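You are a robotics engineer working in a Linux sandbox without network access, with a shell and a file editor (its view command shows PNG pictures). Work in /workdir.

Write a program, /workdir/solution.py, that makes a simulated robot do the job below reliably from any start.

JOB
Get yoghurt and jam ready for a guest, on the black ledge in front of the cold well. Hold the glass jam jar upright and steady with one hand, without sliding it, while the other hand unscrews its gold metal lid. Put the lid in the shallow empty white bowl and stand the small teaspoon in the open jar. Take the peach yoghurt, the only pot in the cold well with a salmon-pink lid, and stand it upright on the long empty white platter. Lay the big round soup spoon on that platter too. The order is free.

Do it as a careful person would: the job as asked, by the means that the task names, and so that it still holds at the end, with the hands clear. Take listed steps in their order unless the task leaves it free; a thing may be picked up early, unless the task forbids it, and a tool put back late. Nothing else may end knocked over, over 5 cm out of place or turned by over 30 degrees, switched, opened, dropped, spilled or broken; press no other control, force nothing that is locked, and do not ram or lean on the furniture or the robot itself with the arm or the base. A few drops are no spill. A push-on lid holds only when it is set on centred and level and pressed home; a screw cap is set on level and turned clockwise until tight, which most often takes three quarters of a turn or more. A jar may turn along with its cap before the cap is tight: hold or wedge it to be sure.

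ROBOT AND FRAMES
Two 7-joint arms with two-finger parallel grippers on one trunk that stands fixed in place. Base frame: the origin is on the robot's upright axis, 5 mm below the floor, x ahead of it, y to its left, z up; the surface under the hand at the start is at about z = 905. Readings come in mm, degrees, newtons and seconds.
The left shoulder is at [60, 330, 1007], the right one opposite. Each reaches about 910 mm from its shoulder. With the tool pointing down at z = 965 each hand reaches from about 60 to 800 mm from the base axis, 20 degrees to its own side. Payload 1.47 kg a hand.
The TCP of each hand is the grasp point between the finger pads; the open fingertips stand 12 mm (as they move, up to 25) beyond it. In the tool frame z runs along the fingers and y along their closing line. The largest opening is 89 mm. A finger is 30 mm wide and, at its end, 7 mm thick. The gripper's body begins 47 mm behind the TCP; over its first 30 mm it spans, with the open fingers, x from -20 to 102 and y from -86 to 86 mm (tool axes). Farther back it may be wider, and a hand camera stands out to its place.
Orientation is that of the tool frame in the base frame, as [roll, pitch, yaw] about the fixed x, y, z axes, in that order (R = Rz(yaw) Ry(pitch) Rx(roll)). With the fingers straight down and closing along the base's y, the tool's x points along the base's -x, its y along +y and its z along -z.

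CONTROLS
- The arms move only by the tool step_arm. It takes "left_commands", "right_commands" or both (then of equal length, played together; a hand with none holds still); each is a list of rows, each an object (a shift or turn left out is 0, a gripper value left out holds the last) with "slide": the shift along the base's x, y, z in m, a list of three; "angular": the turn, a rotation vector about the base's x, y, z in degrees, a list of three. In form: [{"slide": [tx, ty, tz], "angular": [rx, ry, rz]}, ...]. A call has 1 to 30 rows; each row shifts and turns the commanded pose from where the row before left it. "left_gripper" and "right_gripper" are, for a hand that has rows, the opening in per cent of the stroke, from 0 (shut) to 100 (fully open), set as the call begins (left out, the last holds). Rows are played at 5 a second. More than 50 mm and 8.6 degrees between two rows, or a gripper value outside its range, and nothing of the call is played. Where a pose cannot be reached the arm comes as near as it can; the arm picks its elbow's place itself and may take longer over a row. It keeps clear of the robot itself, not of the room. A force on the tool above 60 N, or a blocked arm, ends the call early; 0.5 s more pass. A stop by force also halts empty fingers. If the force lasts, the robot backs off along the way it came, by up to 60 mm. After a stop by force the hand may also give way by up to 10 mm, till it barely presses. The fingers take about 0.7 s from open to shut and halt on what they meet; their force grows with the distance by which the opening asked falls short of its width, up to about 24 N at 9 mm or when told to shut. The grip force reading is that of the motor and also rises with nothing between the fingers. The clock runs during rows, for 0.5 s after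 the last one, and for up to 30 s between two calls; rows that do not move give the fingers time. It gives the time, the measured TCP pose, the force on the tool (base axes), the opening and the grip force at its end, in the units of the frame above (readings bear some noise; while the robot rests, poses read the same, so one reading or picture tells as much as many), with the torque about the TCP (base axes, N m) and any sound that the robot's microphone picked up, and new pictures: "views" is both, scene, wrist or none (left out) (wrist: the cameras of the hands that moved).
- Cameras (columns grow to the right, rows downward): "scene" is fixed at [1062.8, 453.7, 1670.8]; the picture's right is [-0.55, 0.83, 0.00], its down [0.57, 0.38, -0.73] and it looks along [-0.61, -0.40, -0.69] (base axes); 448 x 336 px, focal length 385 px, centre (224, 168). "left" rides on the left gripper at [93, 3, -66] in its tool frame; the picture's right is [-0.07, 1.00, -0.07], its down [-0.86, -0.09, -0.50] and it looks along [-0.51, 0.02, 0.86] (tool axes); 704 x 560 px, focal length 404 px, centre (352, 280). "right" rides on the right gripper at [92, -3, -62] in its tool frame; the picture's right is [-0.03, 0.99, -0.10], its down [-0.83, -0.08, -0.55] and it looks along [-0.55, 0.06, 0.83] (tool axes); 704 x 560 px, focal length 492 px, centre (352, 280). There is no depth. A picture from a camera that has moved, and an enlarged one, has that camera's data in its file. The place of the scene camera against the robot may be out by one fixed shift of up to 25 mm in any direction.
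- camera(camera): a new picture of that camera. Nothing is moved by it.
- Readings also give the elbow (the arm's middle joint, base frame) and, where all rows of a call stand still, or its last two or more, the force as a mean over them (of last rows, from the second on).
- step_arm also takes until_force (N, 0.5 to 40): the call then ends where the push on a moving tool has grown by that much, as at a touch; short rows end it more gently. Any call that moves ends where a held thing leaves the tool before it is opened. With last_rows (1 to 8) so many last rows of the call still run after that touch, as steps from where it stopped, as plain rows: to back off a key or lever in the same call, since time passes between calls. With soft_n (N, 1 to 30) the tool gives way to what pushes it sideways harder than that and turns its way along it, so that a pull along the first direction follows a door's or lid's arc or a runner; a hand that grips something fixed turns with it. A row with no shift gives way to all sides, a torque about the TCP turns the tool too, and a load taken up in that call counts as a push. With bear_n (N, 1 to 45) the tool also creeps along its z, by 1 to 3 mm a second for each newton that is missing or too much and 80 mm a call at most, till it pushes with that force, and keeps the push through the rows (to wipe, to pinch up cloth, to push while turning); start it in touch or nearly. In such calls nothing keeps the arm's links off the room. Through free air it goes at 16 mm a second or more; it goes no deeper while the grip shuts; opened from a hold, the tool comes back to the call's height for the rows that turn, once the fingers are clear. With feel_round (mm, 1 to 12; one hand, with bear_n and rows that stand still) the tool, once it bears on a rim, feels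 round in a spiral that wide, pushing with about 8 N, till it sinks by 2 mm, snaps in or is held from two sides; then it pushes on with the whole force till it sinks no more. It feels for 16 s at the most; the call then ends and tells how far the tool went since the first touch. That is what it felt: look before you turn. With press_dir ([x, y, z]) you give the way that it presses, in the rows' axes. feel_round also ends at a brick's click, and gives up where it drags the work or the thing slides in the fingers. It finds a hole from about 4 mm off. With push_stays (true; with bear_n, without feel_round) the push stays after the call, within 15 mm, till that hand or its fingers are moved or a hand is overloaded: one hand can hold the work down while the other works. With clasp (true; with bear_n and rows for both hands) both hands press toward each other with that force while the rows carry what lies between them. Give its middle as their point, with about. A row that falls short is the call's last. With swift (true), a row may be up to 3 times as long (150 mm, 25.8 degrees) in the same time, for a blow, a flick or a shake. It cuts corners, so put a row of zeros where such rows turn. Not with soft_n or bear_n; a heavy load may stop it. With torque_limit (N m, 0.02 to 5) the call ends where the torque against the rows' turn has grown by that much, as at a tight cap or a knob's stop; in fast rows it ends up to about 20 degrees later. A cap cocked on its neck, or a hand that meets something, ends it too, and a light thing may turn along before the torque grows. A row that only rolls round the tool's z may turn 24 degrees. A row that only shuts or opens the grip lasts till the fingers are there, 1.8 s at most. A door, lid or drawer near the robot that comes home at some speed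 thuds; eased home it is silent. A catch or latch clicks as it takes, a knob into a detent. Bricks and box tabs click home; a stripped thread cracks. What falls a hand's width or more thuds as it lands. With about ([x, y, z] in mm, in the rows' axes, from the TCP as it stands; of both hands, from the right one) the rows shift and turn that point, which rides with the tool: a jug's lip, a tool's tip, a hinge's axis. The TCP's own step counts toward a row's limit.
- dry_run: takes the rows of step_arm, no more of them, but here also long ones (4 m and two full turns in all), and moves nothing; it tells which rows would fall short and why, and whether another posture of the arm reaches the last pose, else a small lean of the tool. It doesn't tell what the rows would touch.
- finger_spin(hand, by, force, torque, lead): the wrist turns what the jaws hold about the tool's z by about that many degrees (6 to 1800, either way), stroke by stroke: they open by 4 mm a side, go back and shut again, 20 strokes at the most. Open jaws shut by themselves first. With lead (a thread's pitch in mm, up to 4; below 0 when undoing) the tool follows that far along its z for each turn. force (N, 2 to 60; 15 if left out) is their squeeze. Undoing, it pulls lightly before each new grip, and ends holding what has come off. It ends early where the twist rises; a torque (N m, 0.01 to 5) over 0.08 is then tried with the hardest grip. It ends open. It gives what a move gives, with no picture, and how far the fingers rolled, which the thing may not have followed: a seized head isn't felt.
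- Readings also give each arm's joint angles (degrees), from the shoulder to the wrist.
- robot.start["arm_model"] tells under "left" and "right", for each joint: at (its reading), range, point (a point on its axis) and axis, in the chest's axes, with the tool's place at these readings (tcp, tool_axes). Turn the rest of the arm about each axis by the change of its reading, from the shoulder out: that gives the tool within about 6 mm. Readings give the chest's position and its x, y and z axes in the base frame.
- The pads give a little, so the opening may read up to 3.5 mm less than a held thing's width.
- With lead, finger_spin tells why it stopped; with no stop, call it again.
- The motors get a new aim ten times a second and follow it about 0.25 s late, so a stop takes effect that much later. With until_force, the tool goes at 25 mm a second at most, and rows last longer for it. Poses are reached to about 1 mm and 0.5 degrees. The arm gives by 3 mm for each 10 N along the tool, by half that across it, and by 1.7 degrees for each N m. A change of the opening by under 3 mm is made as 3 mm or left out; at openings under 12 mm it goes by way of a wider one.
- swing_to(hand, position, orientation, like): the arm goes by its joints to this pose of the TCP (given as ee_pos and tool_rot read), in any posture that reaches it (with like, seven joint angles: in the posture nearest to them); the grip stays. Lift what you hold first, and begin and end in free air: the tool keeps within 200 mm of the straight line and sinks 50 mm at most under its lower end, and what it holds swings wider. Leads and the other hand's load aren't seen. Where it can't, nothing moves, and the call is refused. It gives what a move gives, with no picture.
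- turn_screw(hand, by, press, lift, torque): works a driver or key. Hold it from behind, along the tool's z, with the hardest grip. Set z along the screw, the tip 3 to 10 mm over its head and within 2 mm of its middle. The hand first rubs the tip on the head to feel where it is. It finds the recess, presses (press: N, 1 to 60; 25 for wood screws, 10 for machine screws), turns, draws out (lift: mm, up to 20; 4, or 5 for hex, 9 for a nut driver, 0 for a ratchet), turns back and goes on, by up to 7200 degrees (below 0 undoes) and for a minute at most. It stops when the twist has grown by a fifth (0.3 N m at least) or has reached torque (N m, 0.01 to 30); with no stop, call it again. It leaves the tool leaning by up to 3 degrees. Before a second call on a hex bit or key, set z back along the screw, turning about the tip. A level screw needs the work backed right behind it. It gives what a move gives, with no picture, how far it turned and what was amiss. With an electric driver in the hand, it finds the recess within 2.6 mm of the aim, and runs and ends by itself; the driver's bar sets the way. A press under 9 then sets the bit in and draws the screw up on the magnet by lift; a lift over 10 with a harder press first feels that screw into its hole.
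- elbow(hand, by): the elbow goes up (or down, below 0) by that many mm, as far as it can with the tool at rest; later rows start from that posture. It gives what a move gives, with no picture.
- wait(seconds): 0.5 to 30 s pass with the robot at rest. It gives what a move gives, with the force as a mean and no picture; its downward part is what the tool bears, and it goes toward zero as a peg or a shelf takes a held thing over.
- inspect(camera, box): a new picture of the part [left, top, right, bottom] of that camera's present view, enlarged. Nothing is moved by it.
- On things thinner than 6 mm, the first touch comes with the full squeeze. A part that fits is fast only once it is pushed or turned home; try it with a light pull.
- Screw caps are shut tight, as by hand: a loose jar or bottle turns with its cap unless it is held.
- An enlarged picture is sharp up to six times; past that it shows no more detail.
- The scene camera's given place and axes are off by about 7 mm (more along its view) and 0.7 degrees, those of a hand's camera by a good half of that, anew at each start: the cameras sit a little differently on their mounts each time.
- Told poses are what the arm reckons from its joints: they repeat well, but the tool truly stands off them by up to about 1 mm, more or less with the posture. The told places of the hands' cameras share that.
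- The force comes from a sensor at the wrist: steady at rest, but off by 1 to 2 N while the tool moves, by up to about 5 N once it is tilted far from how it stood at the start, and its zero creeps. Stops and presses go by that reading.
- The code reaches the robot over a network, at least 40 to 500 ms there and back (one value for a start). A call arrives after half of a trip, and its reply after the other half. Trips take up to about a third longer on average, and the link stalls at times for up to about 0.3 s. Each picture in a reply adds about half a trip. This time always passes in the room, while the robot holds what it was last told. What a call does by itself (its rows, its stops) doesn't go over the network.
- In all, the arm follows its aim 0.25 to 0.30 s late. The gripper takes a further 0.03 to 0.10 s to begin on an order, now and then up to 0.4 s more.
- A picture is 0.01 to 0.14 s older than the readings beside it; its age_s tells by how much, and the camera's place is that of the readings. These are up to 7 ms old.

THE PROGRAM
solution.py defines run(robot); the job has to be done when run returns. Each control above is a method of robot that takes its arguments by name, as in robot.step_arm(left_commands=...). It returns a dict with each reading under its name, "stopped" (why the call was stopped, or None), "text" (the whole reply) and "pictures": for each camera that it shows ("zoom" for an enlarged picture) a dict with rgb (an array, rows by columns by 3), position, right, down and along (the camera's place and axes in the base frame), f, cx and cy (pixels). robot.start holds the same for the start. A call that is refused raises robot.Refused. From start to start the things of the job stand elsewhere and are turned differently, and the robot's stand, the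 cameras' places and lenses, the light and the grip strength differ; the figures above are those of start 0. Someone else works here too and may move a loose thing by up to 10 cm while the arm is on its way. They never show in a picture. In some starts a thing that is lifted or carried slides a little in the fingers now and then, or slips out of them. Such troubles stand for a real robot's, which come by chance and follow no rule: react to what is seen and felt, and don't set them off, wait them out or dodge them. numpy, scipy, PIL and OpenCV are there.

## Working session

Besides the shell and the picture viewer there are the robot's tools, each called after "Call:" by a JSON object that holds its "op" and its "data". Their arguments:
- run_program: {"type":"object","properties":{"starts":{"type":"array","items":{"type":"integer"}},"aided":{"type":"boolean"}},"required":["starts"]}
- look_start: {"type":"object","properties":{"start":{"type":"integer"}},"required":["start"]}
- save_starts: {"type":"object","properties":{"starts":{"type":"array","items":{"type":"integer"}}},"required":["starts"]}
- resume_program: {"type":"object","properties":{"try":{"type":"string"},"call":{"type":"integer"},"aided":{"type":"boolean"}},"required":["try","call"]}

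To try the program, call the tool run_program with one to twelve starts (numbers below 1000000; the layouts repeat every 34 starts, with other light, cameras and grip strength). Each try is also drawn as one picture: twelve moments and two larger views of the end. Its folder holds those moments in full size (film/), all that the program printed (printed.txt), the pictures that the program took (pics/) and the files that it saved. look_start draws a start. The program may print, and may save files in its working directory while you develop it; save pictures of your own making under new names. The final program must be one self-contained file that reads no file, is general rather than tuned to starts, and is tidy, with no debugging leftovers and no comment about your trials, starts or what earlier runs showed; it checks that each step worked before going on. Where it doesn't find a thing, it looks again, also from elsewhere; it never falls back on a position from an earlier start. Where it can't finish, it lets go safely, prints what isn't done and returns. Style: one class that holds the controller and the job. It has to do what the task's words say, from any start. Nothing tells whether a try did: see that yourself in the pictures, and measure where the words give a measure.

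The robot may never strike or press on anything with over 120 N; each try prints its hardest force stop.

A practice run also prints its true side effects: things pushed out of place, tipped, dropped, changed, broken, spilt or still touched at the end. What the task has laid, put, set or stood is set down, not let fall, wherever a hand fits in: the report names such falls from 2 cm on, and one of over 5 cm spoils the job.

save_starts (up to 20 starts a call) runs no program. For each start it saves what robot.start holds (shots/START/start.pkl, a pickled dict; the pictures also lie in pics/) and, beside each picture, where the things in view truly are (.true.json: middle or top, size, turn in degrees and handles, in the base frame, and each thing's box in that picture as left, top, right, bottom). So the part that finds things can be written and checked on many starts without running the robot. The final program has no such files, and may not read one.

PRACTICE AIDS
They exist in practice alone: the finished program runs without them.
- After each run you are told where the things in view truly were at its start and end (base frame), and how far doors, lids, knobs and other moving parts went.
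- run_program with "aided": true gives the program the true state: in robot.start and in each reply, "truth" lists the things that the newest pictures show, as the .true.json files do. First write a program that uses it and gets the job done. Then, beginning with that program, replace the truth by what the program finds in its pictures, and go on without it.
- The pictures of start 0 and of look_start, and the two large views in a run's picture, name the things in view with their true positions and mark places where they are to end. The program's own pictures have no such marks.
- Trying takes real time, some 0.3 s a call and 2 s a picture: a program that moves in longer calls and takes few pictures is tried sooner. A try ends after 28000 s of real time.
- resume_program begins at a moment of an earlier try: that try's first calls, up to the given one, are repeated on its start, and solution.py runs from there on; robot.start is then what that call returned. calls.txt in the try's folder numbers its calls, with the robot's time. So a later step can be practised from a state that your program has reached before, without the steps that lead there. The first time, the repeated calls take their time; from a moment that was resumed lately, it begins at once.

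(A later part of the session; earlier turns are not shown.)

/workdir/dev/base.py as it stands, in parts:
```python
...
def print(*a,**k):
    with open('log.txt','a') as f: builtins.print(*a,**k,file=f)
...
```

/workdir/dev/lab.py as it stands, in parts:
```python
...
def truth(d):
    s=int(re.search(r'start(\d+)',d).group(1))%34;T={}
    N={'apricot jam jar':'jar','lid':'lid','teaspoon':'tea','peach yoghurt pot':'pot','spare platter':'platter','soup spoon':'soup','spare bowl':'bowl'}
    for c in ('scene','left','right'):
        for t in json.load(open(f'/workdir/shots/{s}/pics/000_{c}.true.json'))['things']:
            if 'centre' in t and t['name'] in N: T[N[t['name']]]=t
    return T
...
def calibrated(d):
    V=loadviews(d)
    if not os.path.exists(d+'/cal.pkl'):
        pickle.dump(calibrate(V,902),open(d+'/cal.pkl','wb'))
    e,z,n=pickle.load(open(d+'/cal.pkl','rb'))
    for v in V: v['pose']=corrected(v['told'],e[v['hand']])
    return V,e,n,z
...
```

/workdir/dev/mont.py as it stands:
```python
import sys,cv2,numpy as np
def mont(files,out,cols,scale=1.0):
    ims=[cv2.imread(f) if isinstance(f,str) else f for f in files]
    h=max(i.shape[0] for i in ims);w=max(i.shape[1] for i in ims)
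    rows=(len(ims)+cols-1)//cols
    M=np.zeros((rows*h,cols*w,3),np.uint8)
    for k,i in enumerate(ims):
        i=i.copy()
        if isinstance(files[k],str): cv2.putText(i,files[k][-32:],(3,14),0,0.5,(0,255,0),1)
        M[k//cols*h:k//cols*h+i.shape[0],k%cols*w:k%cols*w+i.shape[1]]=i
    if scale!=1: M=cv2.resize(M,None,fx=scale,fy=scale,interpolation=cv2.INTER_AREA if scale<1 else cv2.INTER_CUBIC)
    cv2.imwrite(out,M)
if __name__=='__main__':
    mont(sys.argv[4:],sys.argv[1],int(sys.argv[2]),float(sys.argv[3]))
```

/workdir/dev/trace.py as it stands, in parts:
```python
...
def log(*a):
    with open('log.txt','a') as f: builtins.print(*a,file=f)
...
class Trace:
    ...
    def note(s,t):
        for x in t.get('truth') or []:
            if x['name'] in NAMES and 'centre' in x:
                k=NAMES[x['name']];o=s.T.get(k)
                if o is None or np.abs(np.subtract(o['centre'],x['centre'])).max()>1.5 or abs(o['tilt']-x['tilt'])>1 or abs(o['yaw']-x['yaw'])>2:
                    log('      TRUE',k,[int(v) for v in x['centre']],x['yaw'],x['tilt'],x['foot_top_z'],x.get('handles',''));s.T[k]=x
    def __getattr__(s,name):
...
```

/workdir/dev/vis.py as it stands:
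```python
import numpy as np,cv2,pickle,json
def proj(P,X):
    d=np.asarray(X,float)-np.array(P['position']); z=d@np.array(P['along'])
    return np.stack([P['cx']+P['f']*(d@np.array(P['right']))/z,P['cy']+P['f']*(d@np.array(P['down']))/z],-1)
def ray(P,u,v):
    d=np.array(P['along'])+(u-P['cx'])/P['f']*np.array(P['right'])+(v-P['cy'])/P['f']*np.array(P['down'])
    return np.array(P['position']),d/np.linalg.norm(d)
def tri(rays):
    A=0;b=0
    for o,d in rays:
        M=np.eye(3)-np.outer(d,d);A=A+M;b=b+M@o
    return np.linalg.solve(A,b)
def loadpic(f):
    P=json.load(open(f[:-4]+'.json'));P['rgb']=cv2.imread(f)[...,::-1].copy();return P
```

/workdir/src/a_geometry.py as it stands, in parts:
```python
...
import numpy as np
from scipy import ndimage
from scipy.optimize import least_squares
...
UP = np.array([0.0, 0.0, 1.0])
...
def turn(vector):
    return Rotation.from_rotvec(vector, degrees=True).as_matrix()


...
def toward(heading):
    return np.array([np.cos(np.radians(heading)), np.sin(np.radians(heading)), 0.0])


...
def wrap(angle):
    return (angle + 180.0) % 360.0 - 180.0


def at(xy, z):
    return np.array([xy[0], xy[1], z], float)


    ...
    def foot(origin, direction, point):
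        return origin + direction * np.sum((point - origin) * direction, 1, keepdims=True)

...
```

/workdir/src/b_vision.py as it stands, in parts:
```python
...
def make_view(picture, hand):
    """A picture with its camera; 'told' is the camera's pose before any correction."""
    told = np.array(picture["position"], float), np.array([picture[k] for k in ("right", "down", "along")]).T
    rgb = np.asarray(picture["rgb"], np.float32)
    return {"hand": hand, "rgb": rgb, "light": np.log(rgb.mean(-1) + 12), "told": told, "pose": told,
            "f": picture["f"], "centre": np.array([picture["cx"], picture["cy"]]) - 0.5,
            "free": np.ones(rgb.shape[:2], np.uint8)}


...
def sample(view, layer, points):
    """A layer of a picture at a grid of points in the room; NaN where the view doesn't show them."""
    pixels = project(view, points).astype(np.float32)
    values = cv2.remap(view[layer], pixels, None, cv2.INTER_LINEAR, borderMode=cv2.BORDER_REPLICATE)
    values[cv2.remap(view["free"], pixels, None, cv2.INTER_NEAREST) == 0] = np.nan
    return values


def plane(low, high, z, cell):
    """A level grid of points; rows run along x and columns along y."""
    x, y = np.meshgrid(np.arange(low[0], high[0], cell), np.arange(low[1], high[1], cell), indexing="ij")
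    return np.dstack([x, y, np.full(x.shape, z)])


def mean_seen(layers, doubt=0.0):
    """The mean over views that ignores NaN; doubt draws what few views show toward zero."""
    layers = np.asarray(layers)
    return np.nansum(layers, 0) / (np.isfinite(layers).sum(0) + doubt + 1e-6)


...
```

View /tmp/m1.png

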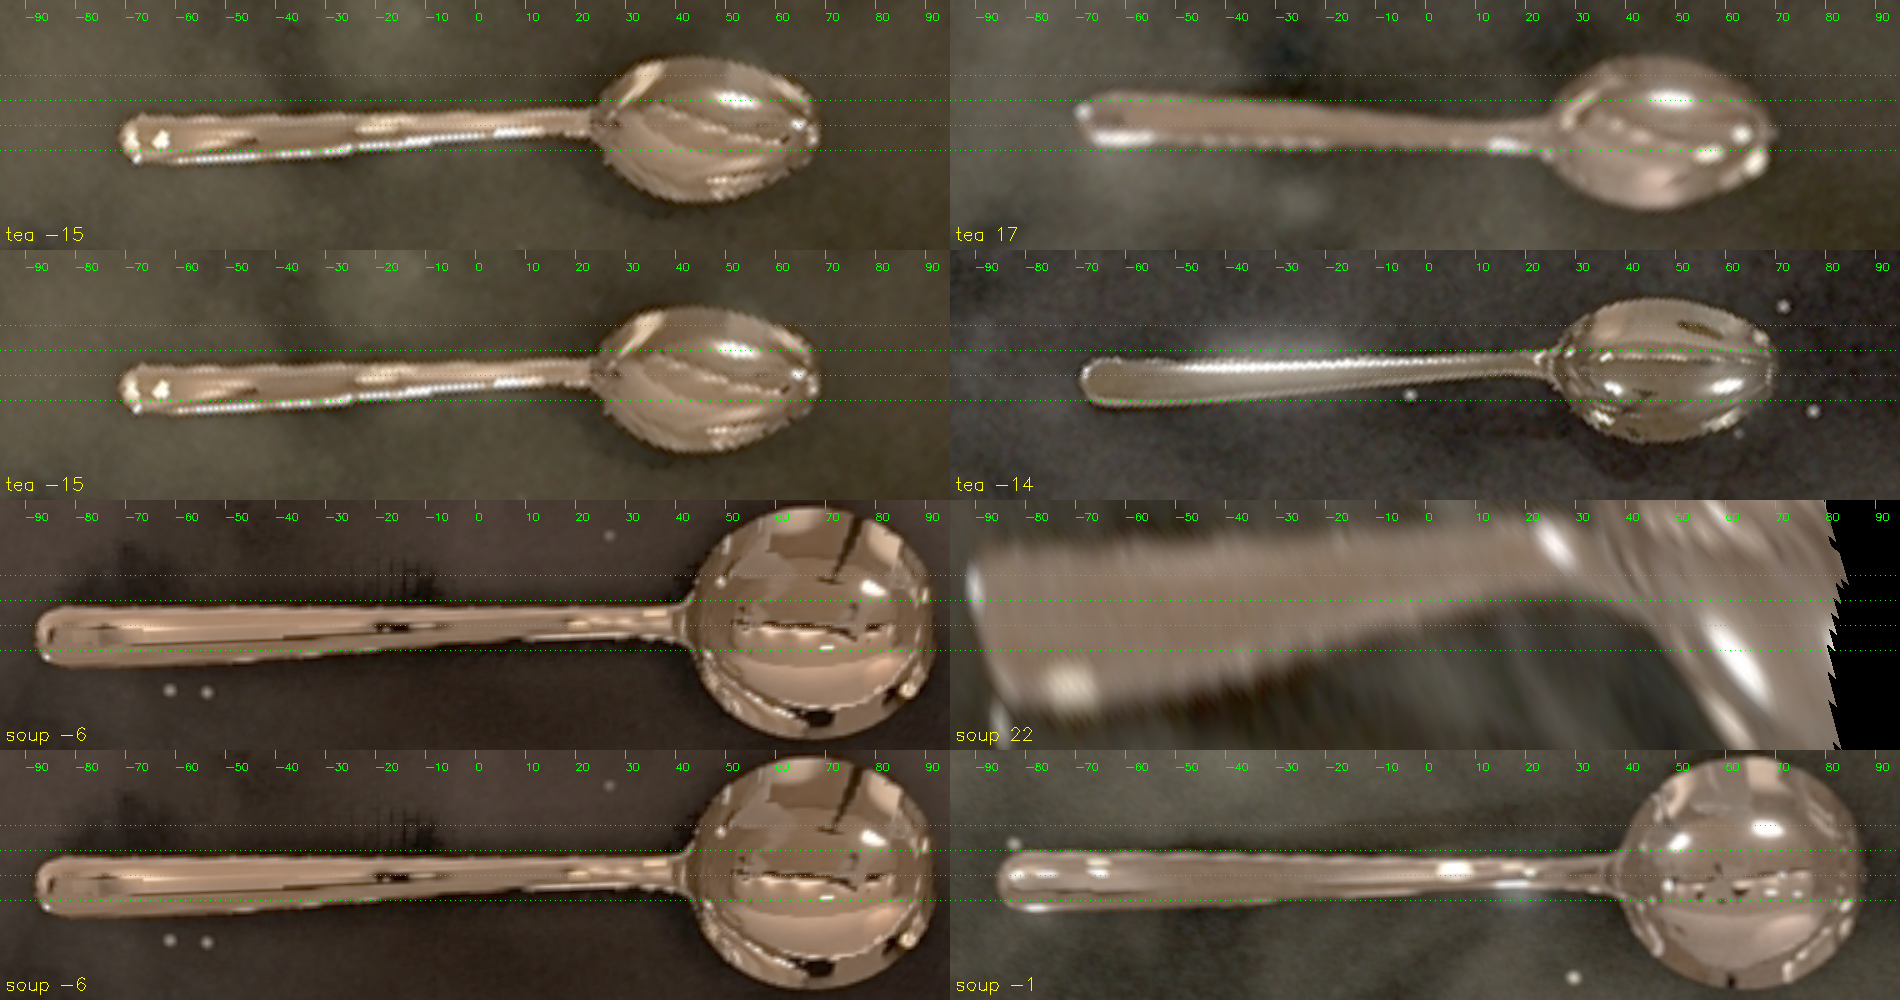

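```bash
cd /workdir && python3 - <<'E'
s=open('src/b_vision.py').read()
s=s.replace('''    return {"hand": hand, "rgb": rgb, "light": np.log(rgb.mean(-1) + 12), "told": told, "pose": told,
            "f": picture["f"], "centre": np.array([picture["cx"], picture["cy"]]) - 0.5,
            "free": np.ones(rgb.shape[:2], np.uint8)}''','''    return {"hand": hand, "told": told, "pose": told, "f": picture["f"],
            "centre": np.array([picture["cx"], picture["cy"]]) - 0.5, "free": np.ones(rgb.shape[:2], np.uint8),
            "rgb": rgb, "light": np.log(rgb.mean(-1) + 12),
            "warmth": cv2.GaussianBlur(1.5 * np.log((rgb[..., 0] + 16) / (rgb[..., 2] + 16)), (0, 0), 0.8)}''')
open('src/b_vision.py','w').write(s)
E
cat > src/bb_shapes.py <<'E'
# ---------------------------------------------------------------------------- finding things

# A thing's outline (points over its foot, outward normals), the picture layer in which it stands out,
# whether it is known to be the brighter side, and the turn after which it looks the same.
Shape = namedtuple("Shape", "points normals layer brighter period")
# Where a thing stands: the middle of its foot, its heading, its size against the shape's, how well it fits.
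Place = namedtuple("Place", "foot yaw scale score")


def ellipse(middle, long, wide, height, count, span=360):
    angles = np.radians((np.arange(count) + 0.5) * span / count - span / 2)
    points = np.column_stack([middle + long * np.cos(angles), wide * np.sin(angles), np.full(count, height)])
    normals = np.column_stack([wide * np.cos(angles), long * np.sin(angles), np.zeros(count)])
    return points, normals / np.linalg.norm(normals, axis=1, keepdims=True)


def edge(start, end, normal, count):
    return np.linspace(start, end, count), np.tile(normal, (count, 1))


def outline(parts, layer, brighter, period):
    return Shape(*(np.vstack(rows) for rows in zip(*parts)), layer, brighter, period)


def spoon_outline(length, width, height):
    end, neck = 4 - length / 2, length / 2 - 50
    sides = [edge((end, k * length / 28, 1.5), (neck, k * length / 60, 0.8 * height), (0, k, 0), 22) for k in (-1, 1)]
    return outline([*sides, ellipse(length / 2 - 23, 23, width / 2, 0.6 * height, 44, 320)], "light", True, 360)


SHAPES = {
    "platter": outline([edge((-150, 87.5 * k, 20), (150, 87.5 * k, 20), (0, k, 0), 30) for k in (-1, 1)]
                       + [edge((162 * k, -75, 20), (162 * k, 75, 20), (k, 0, 0), 24) for k in (-1, 1)],
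                       "light", True, 180),
    "bowl": outline([ellipse(0, 73, 73, 48, 90)], "light", True, 0),
    "lid": outline([ellipse(0, 30.5, 30.5, 13, 60)], "warmth", True, 0),
    "pot": outline([ellipse(0, 36.5, 36.5, 66, 60)], "warmth", True, 0),
    "soup spoon": spoon_outline(177, 45, 18),
    "teaspoon": spoon_outline(140, 29, 14),
}
FAINT_EDGE = 0.05


def agreement(slope, brighter):
    """Slopes (complex) brought to about unit length; where the sign doesn't count, their angle is doubled."""
    unit = slope / np.hypot(np.abs(slope), FAINT_EDGE)
    return -unit if brighter else unit ** 2


def edge_field(views, layer, grid, brighter):
    """The edges on which the views agree, on a level grid."""
    cell = grid[1, 0, 0] - grid[0, 0, 0]
    fields = []
    for view in views:
        along_x, along_y = np.gradient(cv2.GaussianBlur(sample(view, layer, grid), (5, 5), 0.8), cell)
        fields.append(agreement(along_x + 1j * along_y, brighter))
    return mean_seen(fields, doubt=0.5).astype(np.complex64)


def search(views, shape, z, low, high, allowed=None, count=3):
    """The best places for a shape that stands at height z, with its middle between the corners low and high."""
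    size = np.linalg.norm(shape.points[:, :2], axis=1).max()
    cell = 2.5 if size > 100 else 1.5
    grid = plane(np.subtract(low, size), np.add(high, size), z + shape.points[:, 2].mean(), cell)
    padded = [fft.next_fast_len(n) for n in grid.shape[:2]]
    spectrum = fft.fft2(edge_field(views, shape.layer, grid, shape.brighter), padded)
    best, best_yaw = np.full(grid.shape[:2], -1.0), np.zeros(grid.shape[:2])
    for yaw in np.arange(0, max(shape.period, 1), np.degrees(2.5 * cell / size)):
        points, normals = (rows @ turn(yaw * UP).T for rows in shape[:2])
        kernel = np.zeros(padded, np.complex64)
        cells = np.round(points[:, :2] / cell).astype(int)
        np.add.at(kernel, tuple(cells.T), (normals[:, 0] + 1j * normals[:, 1]) ** (1 if shape.brighter else 2))
        score = fft.ifft2(spectrum * fft.fft2(kernel).conj()).real[:grid.shape[0], :grid.shape[1]] / len(points)
        best_yaw[score > best] = yaw
        best = np.maximum(best, score)
    inside = (grid[..., :2] >= low).all(-1) & (grid[..., :2] <= high).all(-1)
    best[~(inside & allowed(grid) if allowed else inside)] = -1
    places = []
    while len(places) < count and best.max() > 0.1:
        peak = np.unravel_index(best.argmax(), best.shape)
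        places.append(refine(views, shape, Place(at(grid[peak], z), best_yaw[peak], 1.0, 0.0)))
        best[np.linalg.norm(grid - grid[peak], axis=-1) < 25] = -1
    return sorted(places, key=lambda place: -place.score)


def laid_out(shape, place):
    rot = turn(place.yaw * UP)
    return place.foot + shape.points * [place.scale, place.scale, 1] @ rot.T, shape.normals @ rot.T


def fit_score(views, shape, place):
    """From about 0 to 1: how well the pictures' edges follow the outline."""
    points, normals = laid_out(shape, place)
    tangents = np.cross(UP, normals)
    cross = points[:, None] + 1.3 * np.stack([normals, -normals, tangents, -tangents], 1)
    slopes = [sample(view, shape.layer, cross) @ np.array([1, -1, 1j, -1j]) / 2.6 for view in views]
    return float(mean_seen(agreement(np.array(slopes), shape.brighter).real).mean())


def refine(views, shape, place):
    """Slide, turn, raise and size an outline onto the nearest edges."""
    offsets = np.arange(-6, 6.01, 0.25)
    play = np.array([20, 20, 2.5, 10, 0.03])
    change, start = np.zeros(5), place
    for window in (4, 2.5, 1.5, 1.2):
        points, normals = laid_out(shape, place)
        arms = (points - place.foot) * [1, 1, 0]
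        normal_matrix, pull = np.diag(play ** -2.0), -change / play ** 2
        for view in views:
            profile = sample(view, shape.layer, points[:, None] + offsets[:, None] * normals[:, None])
            slope = -4 * ndimage.gaussian_filter1d(profile, 2.5, axis=1, order=1, mode="nearest")
            slope = np.nan_to_num(slope if shape.brighter else np.abs(slope))
            peaks = (slope > FAINT_EDGE) & (slope == ndimage.maximum_filter1d(slope, 3, axis=1))
            appeal = peaks * np.minimum(slope, 0.25) * np.exp(-0.5 * (offsets / window) ** 2)
            sight = points - view["pose"][0]
            rates = np.column_stack([normals[:, :2], -np.sum(sight * normals, 1) / np.minimum(sight[:, 2], -1),
                                     np.radians(np.cross(arms, normals)[:, 2]), np.sum(arms * normals, 1)])
            weighted = rates.T * appeal.max(1)
            normal_matrix += weighted @ rates
            pull += weighted @ offsets[appeal.argmax(1)]
        change += np.linalg.solve(normal_matrix, pull)
        place = Place(start.foot + change[:3], start.yaw + change[3], start.scale + change[4], 0.0)
    return place._replace(score=fit_score(views, shape, place))


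def best_line(field, grid, headings, low, high):
    """The heading and offset (low to high) of the straight edge that gets brighter along that heading."""
    best = []
    for heading in headings:
        offset = np.round((grid @ toward(heading) - low) / 2).astype(int)
        within = (offset >= 0) & (offset < (high - low) / 2)
        votes = np.bincount(offset[within], -(field[within] * np.exp(-1j * np.radians(heading))).real)
        best.append((votes.max(), heading, low + 2 * votes.argmax()))
    return max(best)[1:]


def lid_hue(views, place):
    """The hue of a pot's lid against its own white label: 0 is red, 60 yellow."""
    points = laid_out(SHAPES["pot"], place)[0]
    middle = points.mean(0)
    hues = []
    for view in views:
        coloured, white = (sample(view, "rgb", middle + (points - middle) * np.array(rings)[:, None, None])
                           for rings in ([0.57, 0.9], [0.4, 0.43]))
        if np.isfinite(coloured).all() and np.isfinite(white).all():
            red, green, blue = np.median(coloured, axis=(0, 1)) / (np.median(white, axis=(0, 1)) + 1)
            hues.append(complex(red - (green + blue) / 2, 0.866 * (green - blue)))
    return np.degrees(np.angle(np.sum(hues))) if hues and np.abs(hues).max() > 0.1 else np.nan


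E
sed -i 's/^from scipy import ndimage/from scipy import fft, ndimage/' src/a_geometry.py
cat > /tmp/a.py <<'E'
exec(open('dev/lab.py').read())
for d in sorted(glob.glob('runs/006*')):
    V,e,n,z=calibrated(d);T=truth(d)
    t=time.time()
    G=plane((200,-600),(1000,600),z,2);F=edge_field(V,'light',G,True)
    hd,rear=best_line(F,G,np.arange(-15,15,.25),480,720)
    print(d,hd,rear,best_line(F,G,[hd+180],-rear+250,-rear+380))
    for k,n,dz in(('platter','platter',0),('bowl','bowl',0),('lid','lid',92),('soup','soup spoon',0),('tea','teaspoon',0),('pot','pot',-130)):
        t=time.time()
        if k=='pot': P=search(V,SHAPES[n],z+dz,(550,-550),(1100,550),count=10)
        else: P=search(V,SHAPES[n],z+dz,(200,-700),(700,700),lambda g:(abs(g@toward(hd)-rear+150)<160))
        print(' ',k,'%.1fs'%(time.time()-t),[ '%s dz%.1f y%.1f s%.3f sc%.2f'%((p.foot[:2]-T[k]['centre'][:2]),p.foot[2]-T[k]['foot_top_z'][0],wrap(p.yaw-T[k]['yaw'])*bool(SHAPES[n].period),p.scale,p.score)+(' hue%.0f'%lid_hue(V,p) if k=='pot' else '') for p in P])
    o=at(T['pot']['centre'],0)@toward(hd+90)
    print(best_line(F*(G@toward(hd)>rear),G,[hd+90],o-250,o-30)[1]-o,at(T['pot']['centre'],0)@toward(hd)-rear)
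E
python3 -W ignore /tmp/a.py
```

```text
runs/006_start39 -7.0 562 (np.float64(173.0), np.int64(-276))
  platter 0.9s ['[-0.5 -0.1] dz-0.7 y180.0 s1.004 sc0.98', '[ 4.4 39.6] dz-0.6 y180.0 s1.007 sc0.53', '[ -4.6 -34. ] dz-0.7 y180.0 s1.007 sc0.51']
  bowl 0.7s ['[-0.5 -0.6] dz-0.7 y0.0 s1.042 sc0.94', '[ 181.9 1135.4] dz0.0 y0.0 s1.003 sc0.22', '[ 131.8 1130.3] dz0.1 y0.0 s1.004 sc0.18']
  lid 0.5s ['[0.4 1. ] dz-2.9 y-0.0 s0.998 sc0.77', '[-16.5 681.9] dz-2.4 y-0.0 s0.978 sc0.37', '[211.  188.2] dz-1.8 y-0.0 s0.983 sc0.23']
  soup 2.2s ['[0.9 2.8] dz2.4 y-0.5 s1.029 sc0.93', '[-71.7 -23.6] dz3.2 y69.0 s1.035 sc0.48', '[ -48.9 -121.4] dz3.3 y164.6 s1.032 sc0.46']
  tea 2.1s ['[-1.  -0.5] dz1.0 y-0.1 s0.996 sc0.90', '[ 42.4 402.8] dz4.3 y-87.2 s1.026 sc0.67', '[ 50.4 440.1] dz0.3 y97.3 s0.965 sc0.36']
  pot 0.6s ['[233.3  33.2] dz-1.9 y0.0 s0.987 sc0.85 hue39', '[14.  71.8] dz0.3 y0.0 s1.019 sc0.82 hue38', '[ 73.  -12.8] dz0.8 y0.0 s1.016 sc0.75 hue39', '[146.3 -25.6] dz0.5 y0.0 s1.021 sc0.69 hue39', '[ 0.4 -0.3] dz1.1 y0.0 s1.022 sc0.68 hue15', '[157.3  45.8] dz0.5 y0.0 s1.005 sc0.64 hue39', '[220.2 -41.3] dz-0.8 y0.0 s0.986 sc0.61 hue-13', '[86.6 60.7] dz-1.3 y0.0 s0.975 sc0.52 hue-13', '[189.2   2.8] dz-0.2 y0.0 s0.991 sc0.34 hue50', '[309.  565.4] dz-0.5 y0.0 s1.000 sc0.24 hue160']
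-120.0 156.5078338419413
runs/006_start42 -5.0 588 (np.float64(175.0), np.int64(-298))
  platter 0.8s ['[-0.2  0. ] dz0.4 y179.9 s1.003 sc0.98', '[ -3.1 -32.7] dz0.7 y179.9 s1.004 sc0.49', '[ 2.5 30.4] dz0.8 y179.9 s1.004 sc0.47']
  bowl 0.6s ['[-0.2  0.3] dz0.2 y-0.0 s1.038 sc0.99', '[  68.8 1094.4] dz1.3 y-0.0 s1.001 sc0.22', '[  91.5 1008.1] dz1.1 y-0.0 s0.994 sc0.21']
  lid 0.5s ['[0.2 0.2] dz0.1 y-0.0 s0.993 sc0.91', '[-125.2  769.8] dz0.3 y-0.0 s1.000 sc0.46', '[143.4 462. ] dz-0.5 y-0.0 s0.978 sc0.30']
  soup 2.4s ['[-0.6  2.3] dz3.6 y0.2 s1.025 sc0.91', '[-35.9  -6.6] dz4.6 y31.7 s1.027 sc0.45', '[ -18.4 -279.7] dz0.5 y-178.2 s0.970 sc0.34']
  tea 2.1s ['[-0.4  1. ] dz2.4 y0.6 s0.978 sc0.95', '[ 12.9 247.6] dz5.3 y-177.7 s1.037 sc0.63', '[-38.6 128.2] dz-2.9 y-1.8 s0.974 sc0.34']
  pot 0.6s ['[230.5  42.7] dz1.4 y0.0 s0.985 sc0.88 hue41', '[147. -20.] dz2.4 y0.0 s0.998 sc0.79 hue41', '[-0.9  0.3] dz1.5 y0.0 s0.979 sc0.77 hue17', '[72.8 -8.6] dz1.3 y0.0 s1.007 sc0.77 hue41', '[155.8  53.1] dz1.1 y0.0 s0.998 sc0.73 hue40', '[10.1 75.6] dz1.4 y0.0 s1.003 sc0.67 hue37', '[219.6 -30.8] dz1.3 y0.0 s1.003 sc0.62 hue-6', '[288.6 572. ] dz1.2 y0.0 s0.992 sc0.59 huenan', '[301.3 716.9] dz1.6 y0.0 s1.013 sc0.54 huenan', '[83.4 63.1] dz1.1 y0.0 s1.018 sc0.51 hue-9']
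-120.0 154.69656335453078
runs/006_start61 2.0 552 (np.float64(182.0), np.int64(-264))
  platter 0.7s ['[-1.   0.6] dz-0.5 y0.1 s1.006 sc0.90', '[28.6 -1.9] dz-0.9 y-0.1 s1.005 sc0.53', '[ 5.3 75. ] dz0.6 y0.1 s1.004 sc0.44']
  bowl 0.5s ['[-1.3  0.9] dz-1.4 y-0.0 s1.042 sc0.99', '[ 102.6 -433.1] dz0.3 y-0.0 s0.999 sc0.29', '[ 74.  884.3] dz0.8 y-0.0 s1.014 sc0.25']
  lid 0.4s ['[-1.6 -0.1] dz-0.3 y-0.0 s0.987 sc0.75', '[-233.1  357.1] dz0.4 y-0.0 s1.000 sc0.22', '[ 26.3 221.6] dz1.0 y-0.0 s1.021 sc0.20']
  soup 2.1s ['[0.2 3.5] dz3.5 y0.1 s1.025 sc0.86', '[ -55.9 -107.8] dz3.6 y136.3 s1.026 sc0.50', '[  48.6 -375.4] dz-2.1 y47.9 s0.889 sc0.33']
  tea 1.8s ['[-1.6  0.5] dz1.3 y-0.2 s0.995 sc0.93', '[-61.5 366.3] dz6.1 y-51.9 s1.021 sc0.66', '[-35.6  33.5] dz0.6 y179.3 s0.997 sc0.29']
  pot 0.6s ['[224.2  71.3] dz-1.5 y0.0 s0.986 sc0.87 hue36', '[148.2  -0.6] dz-0.1 y0.0 s1.026 sc0.67 hue37', '[73.4  0.9] dz0.2 y0.0 s1.024 sc0.65 hue34', '[-0.2  1.4] dz0.2 y0.0 s1.030 sc0.65 hue9', '[148.9  70.6] dz0.2 y0.0 s1.019 sc0.59 hue36', '[221.2  -3.6] dz0.1 y0.0 s1.006 sc0.51 hue-15', '[-0.3 73.3] dz1.3 y0.0 s1.006 sc0.51 hue38', '[306.2 319.2] dz-0.8 y0.0 s1.023 sc0.40 hue19', '[227.8 319.7] dz0.7 y0.0 s0.997 sc0.34 hue160', '[-77.5 396.3] dz-1.3 y0.0 s1.018 sc0.30 hue35']
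-120.0 155.28314108518418
```

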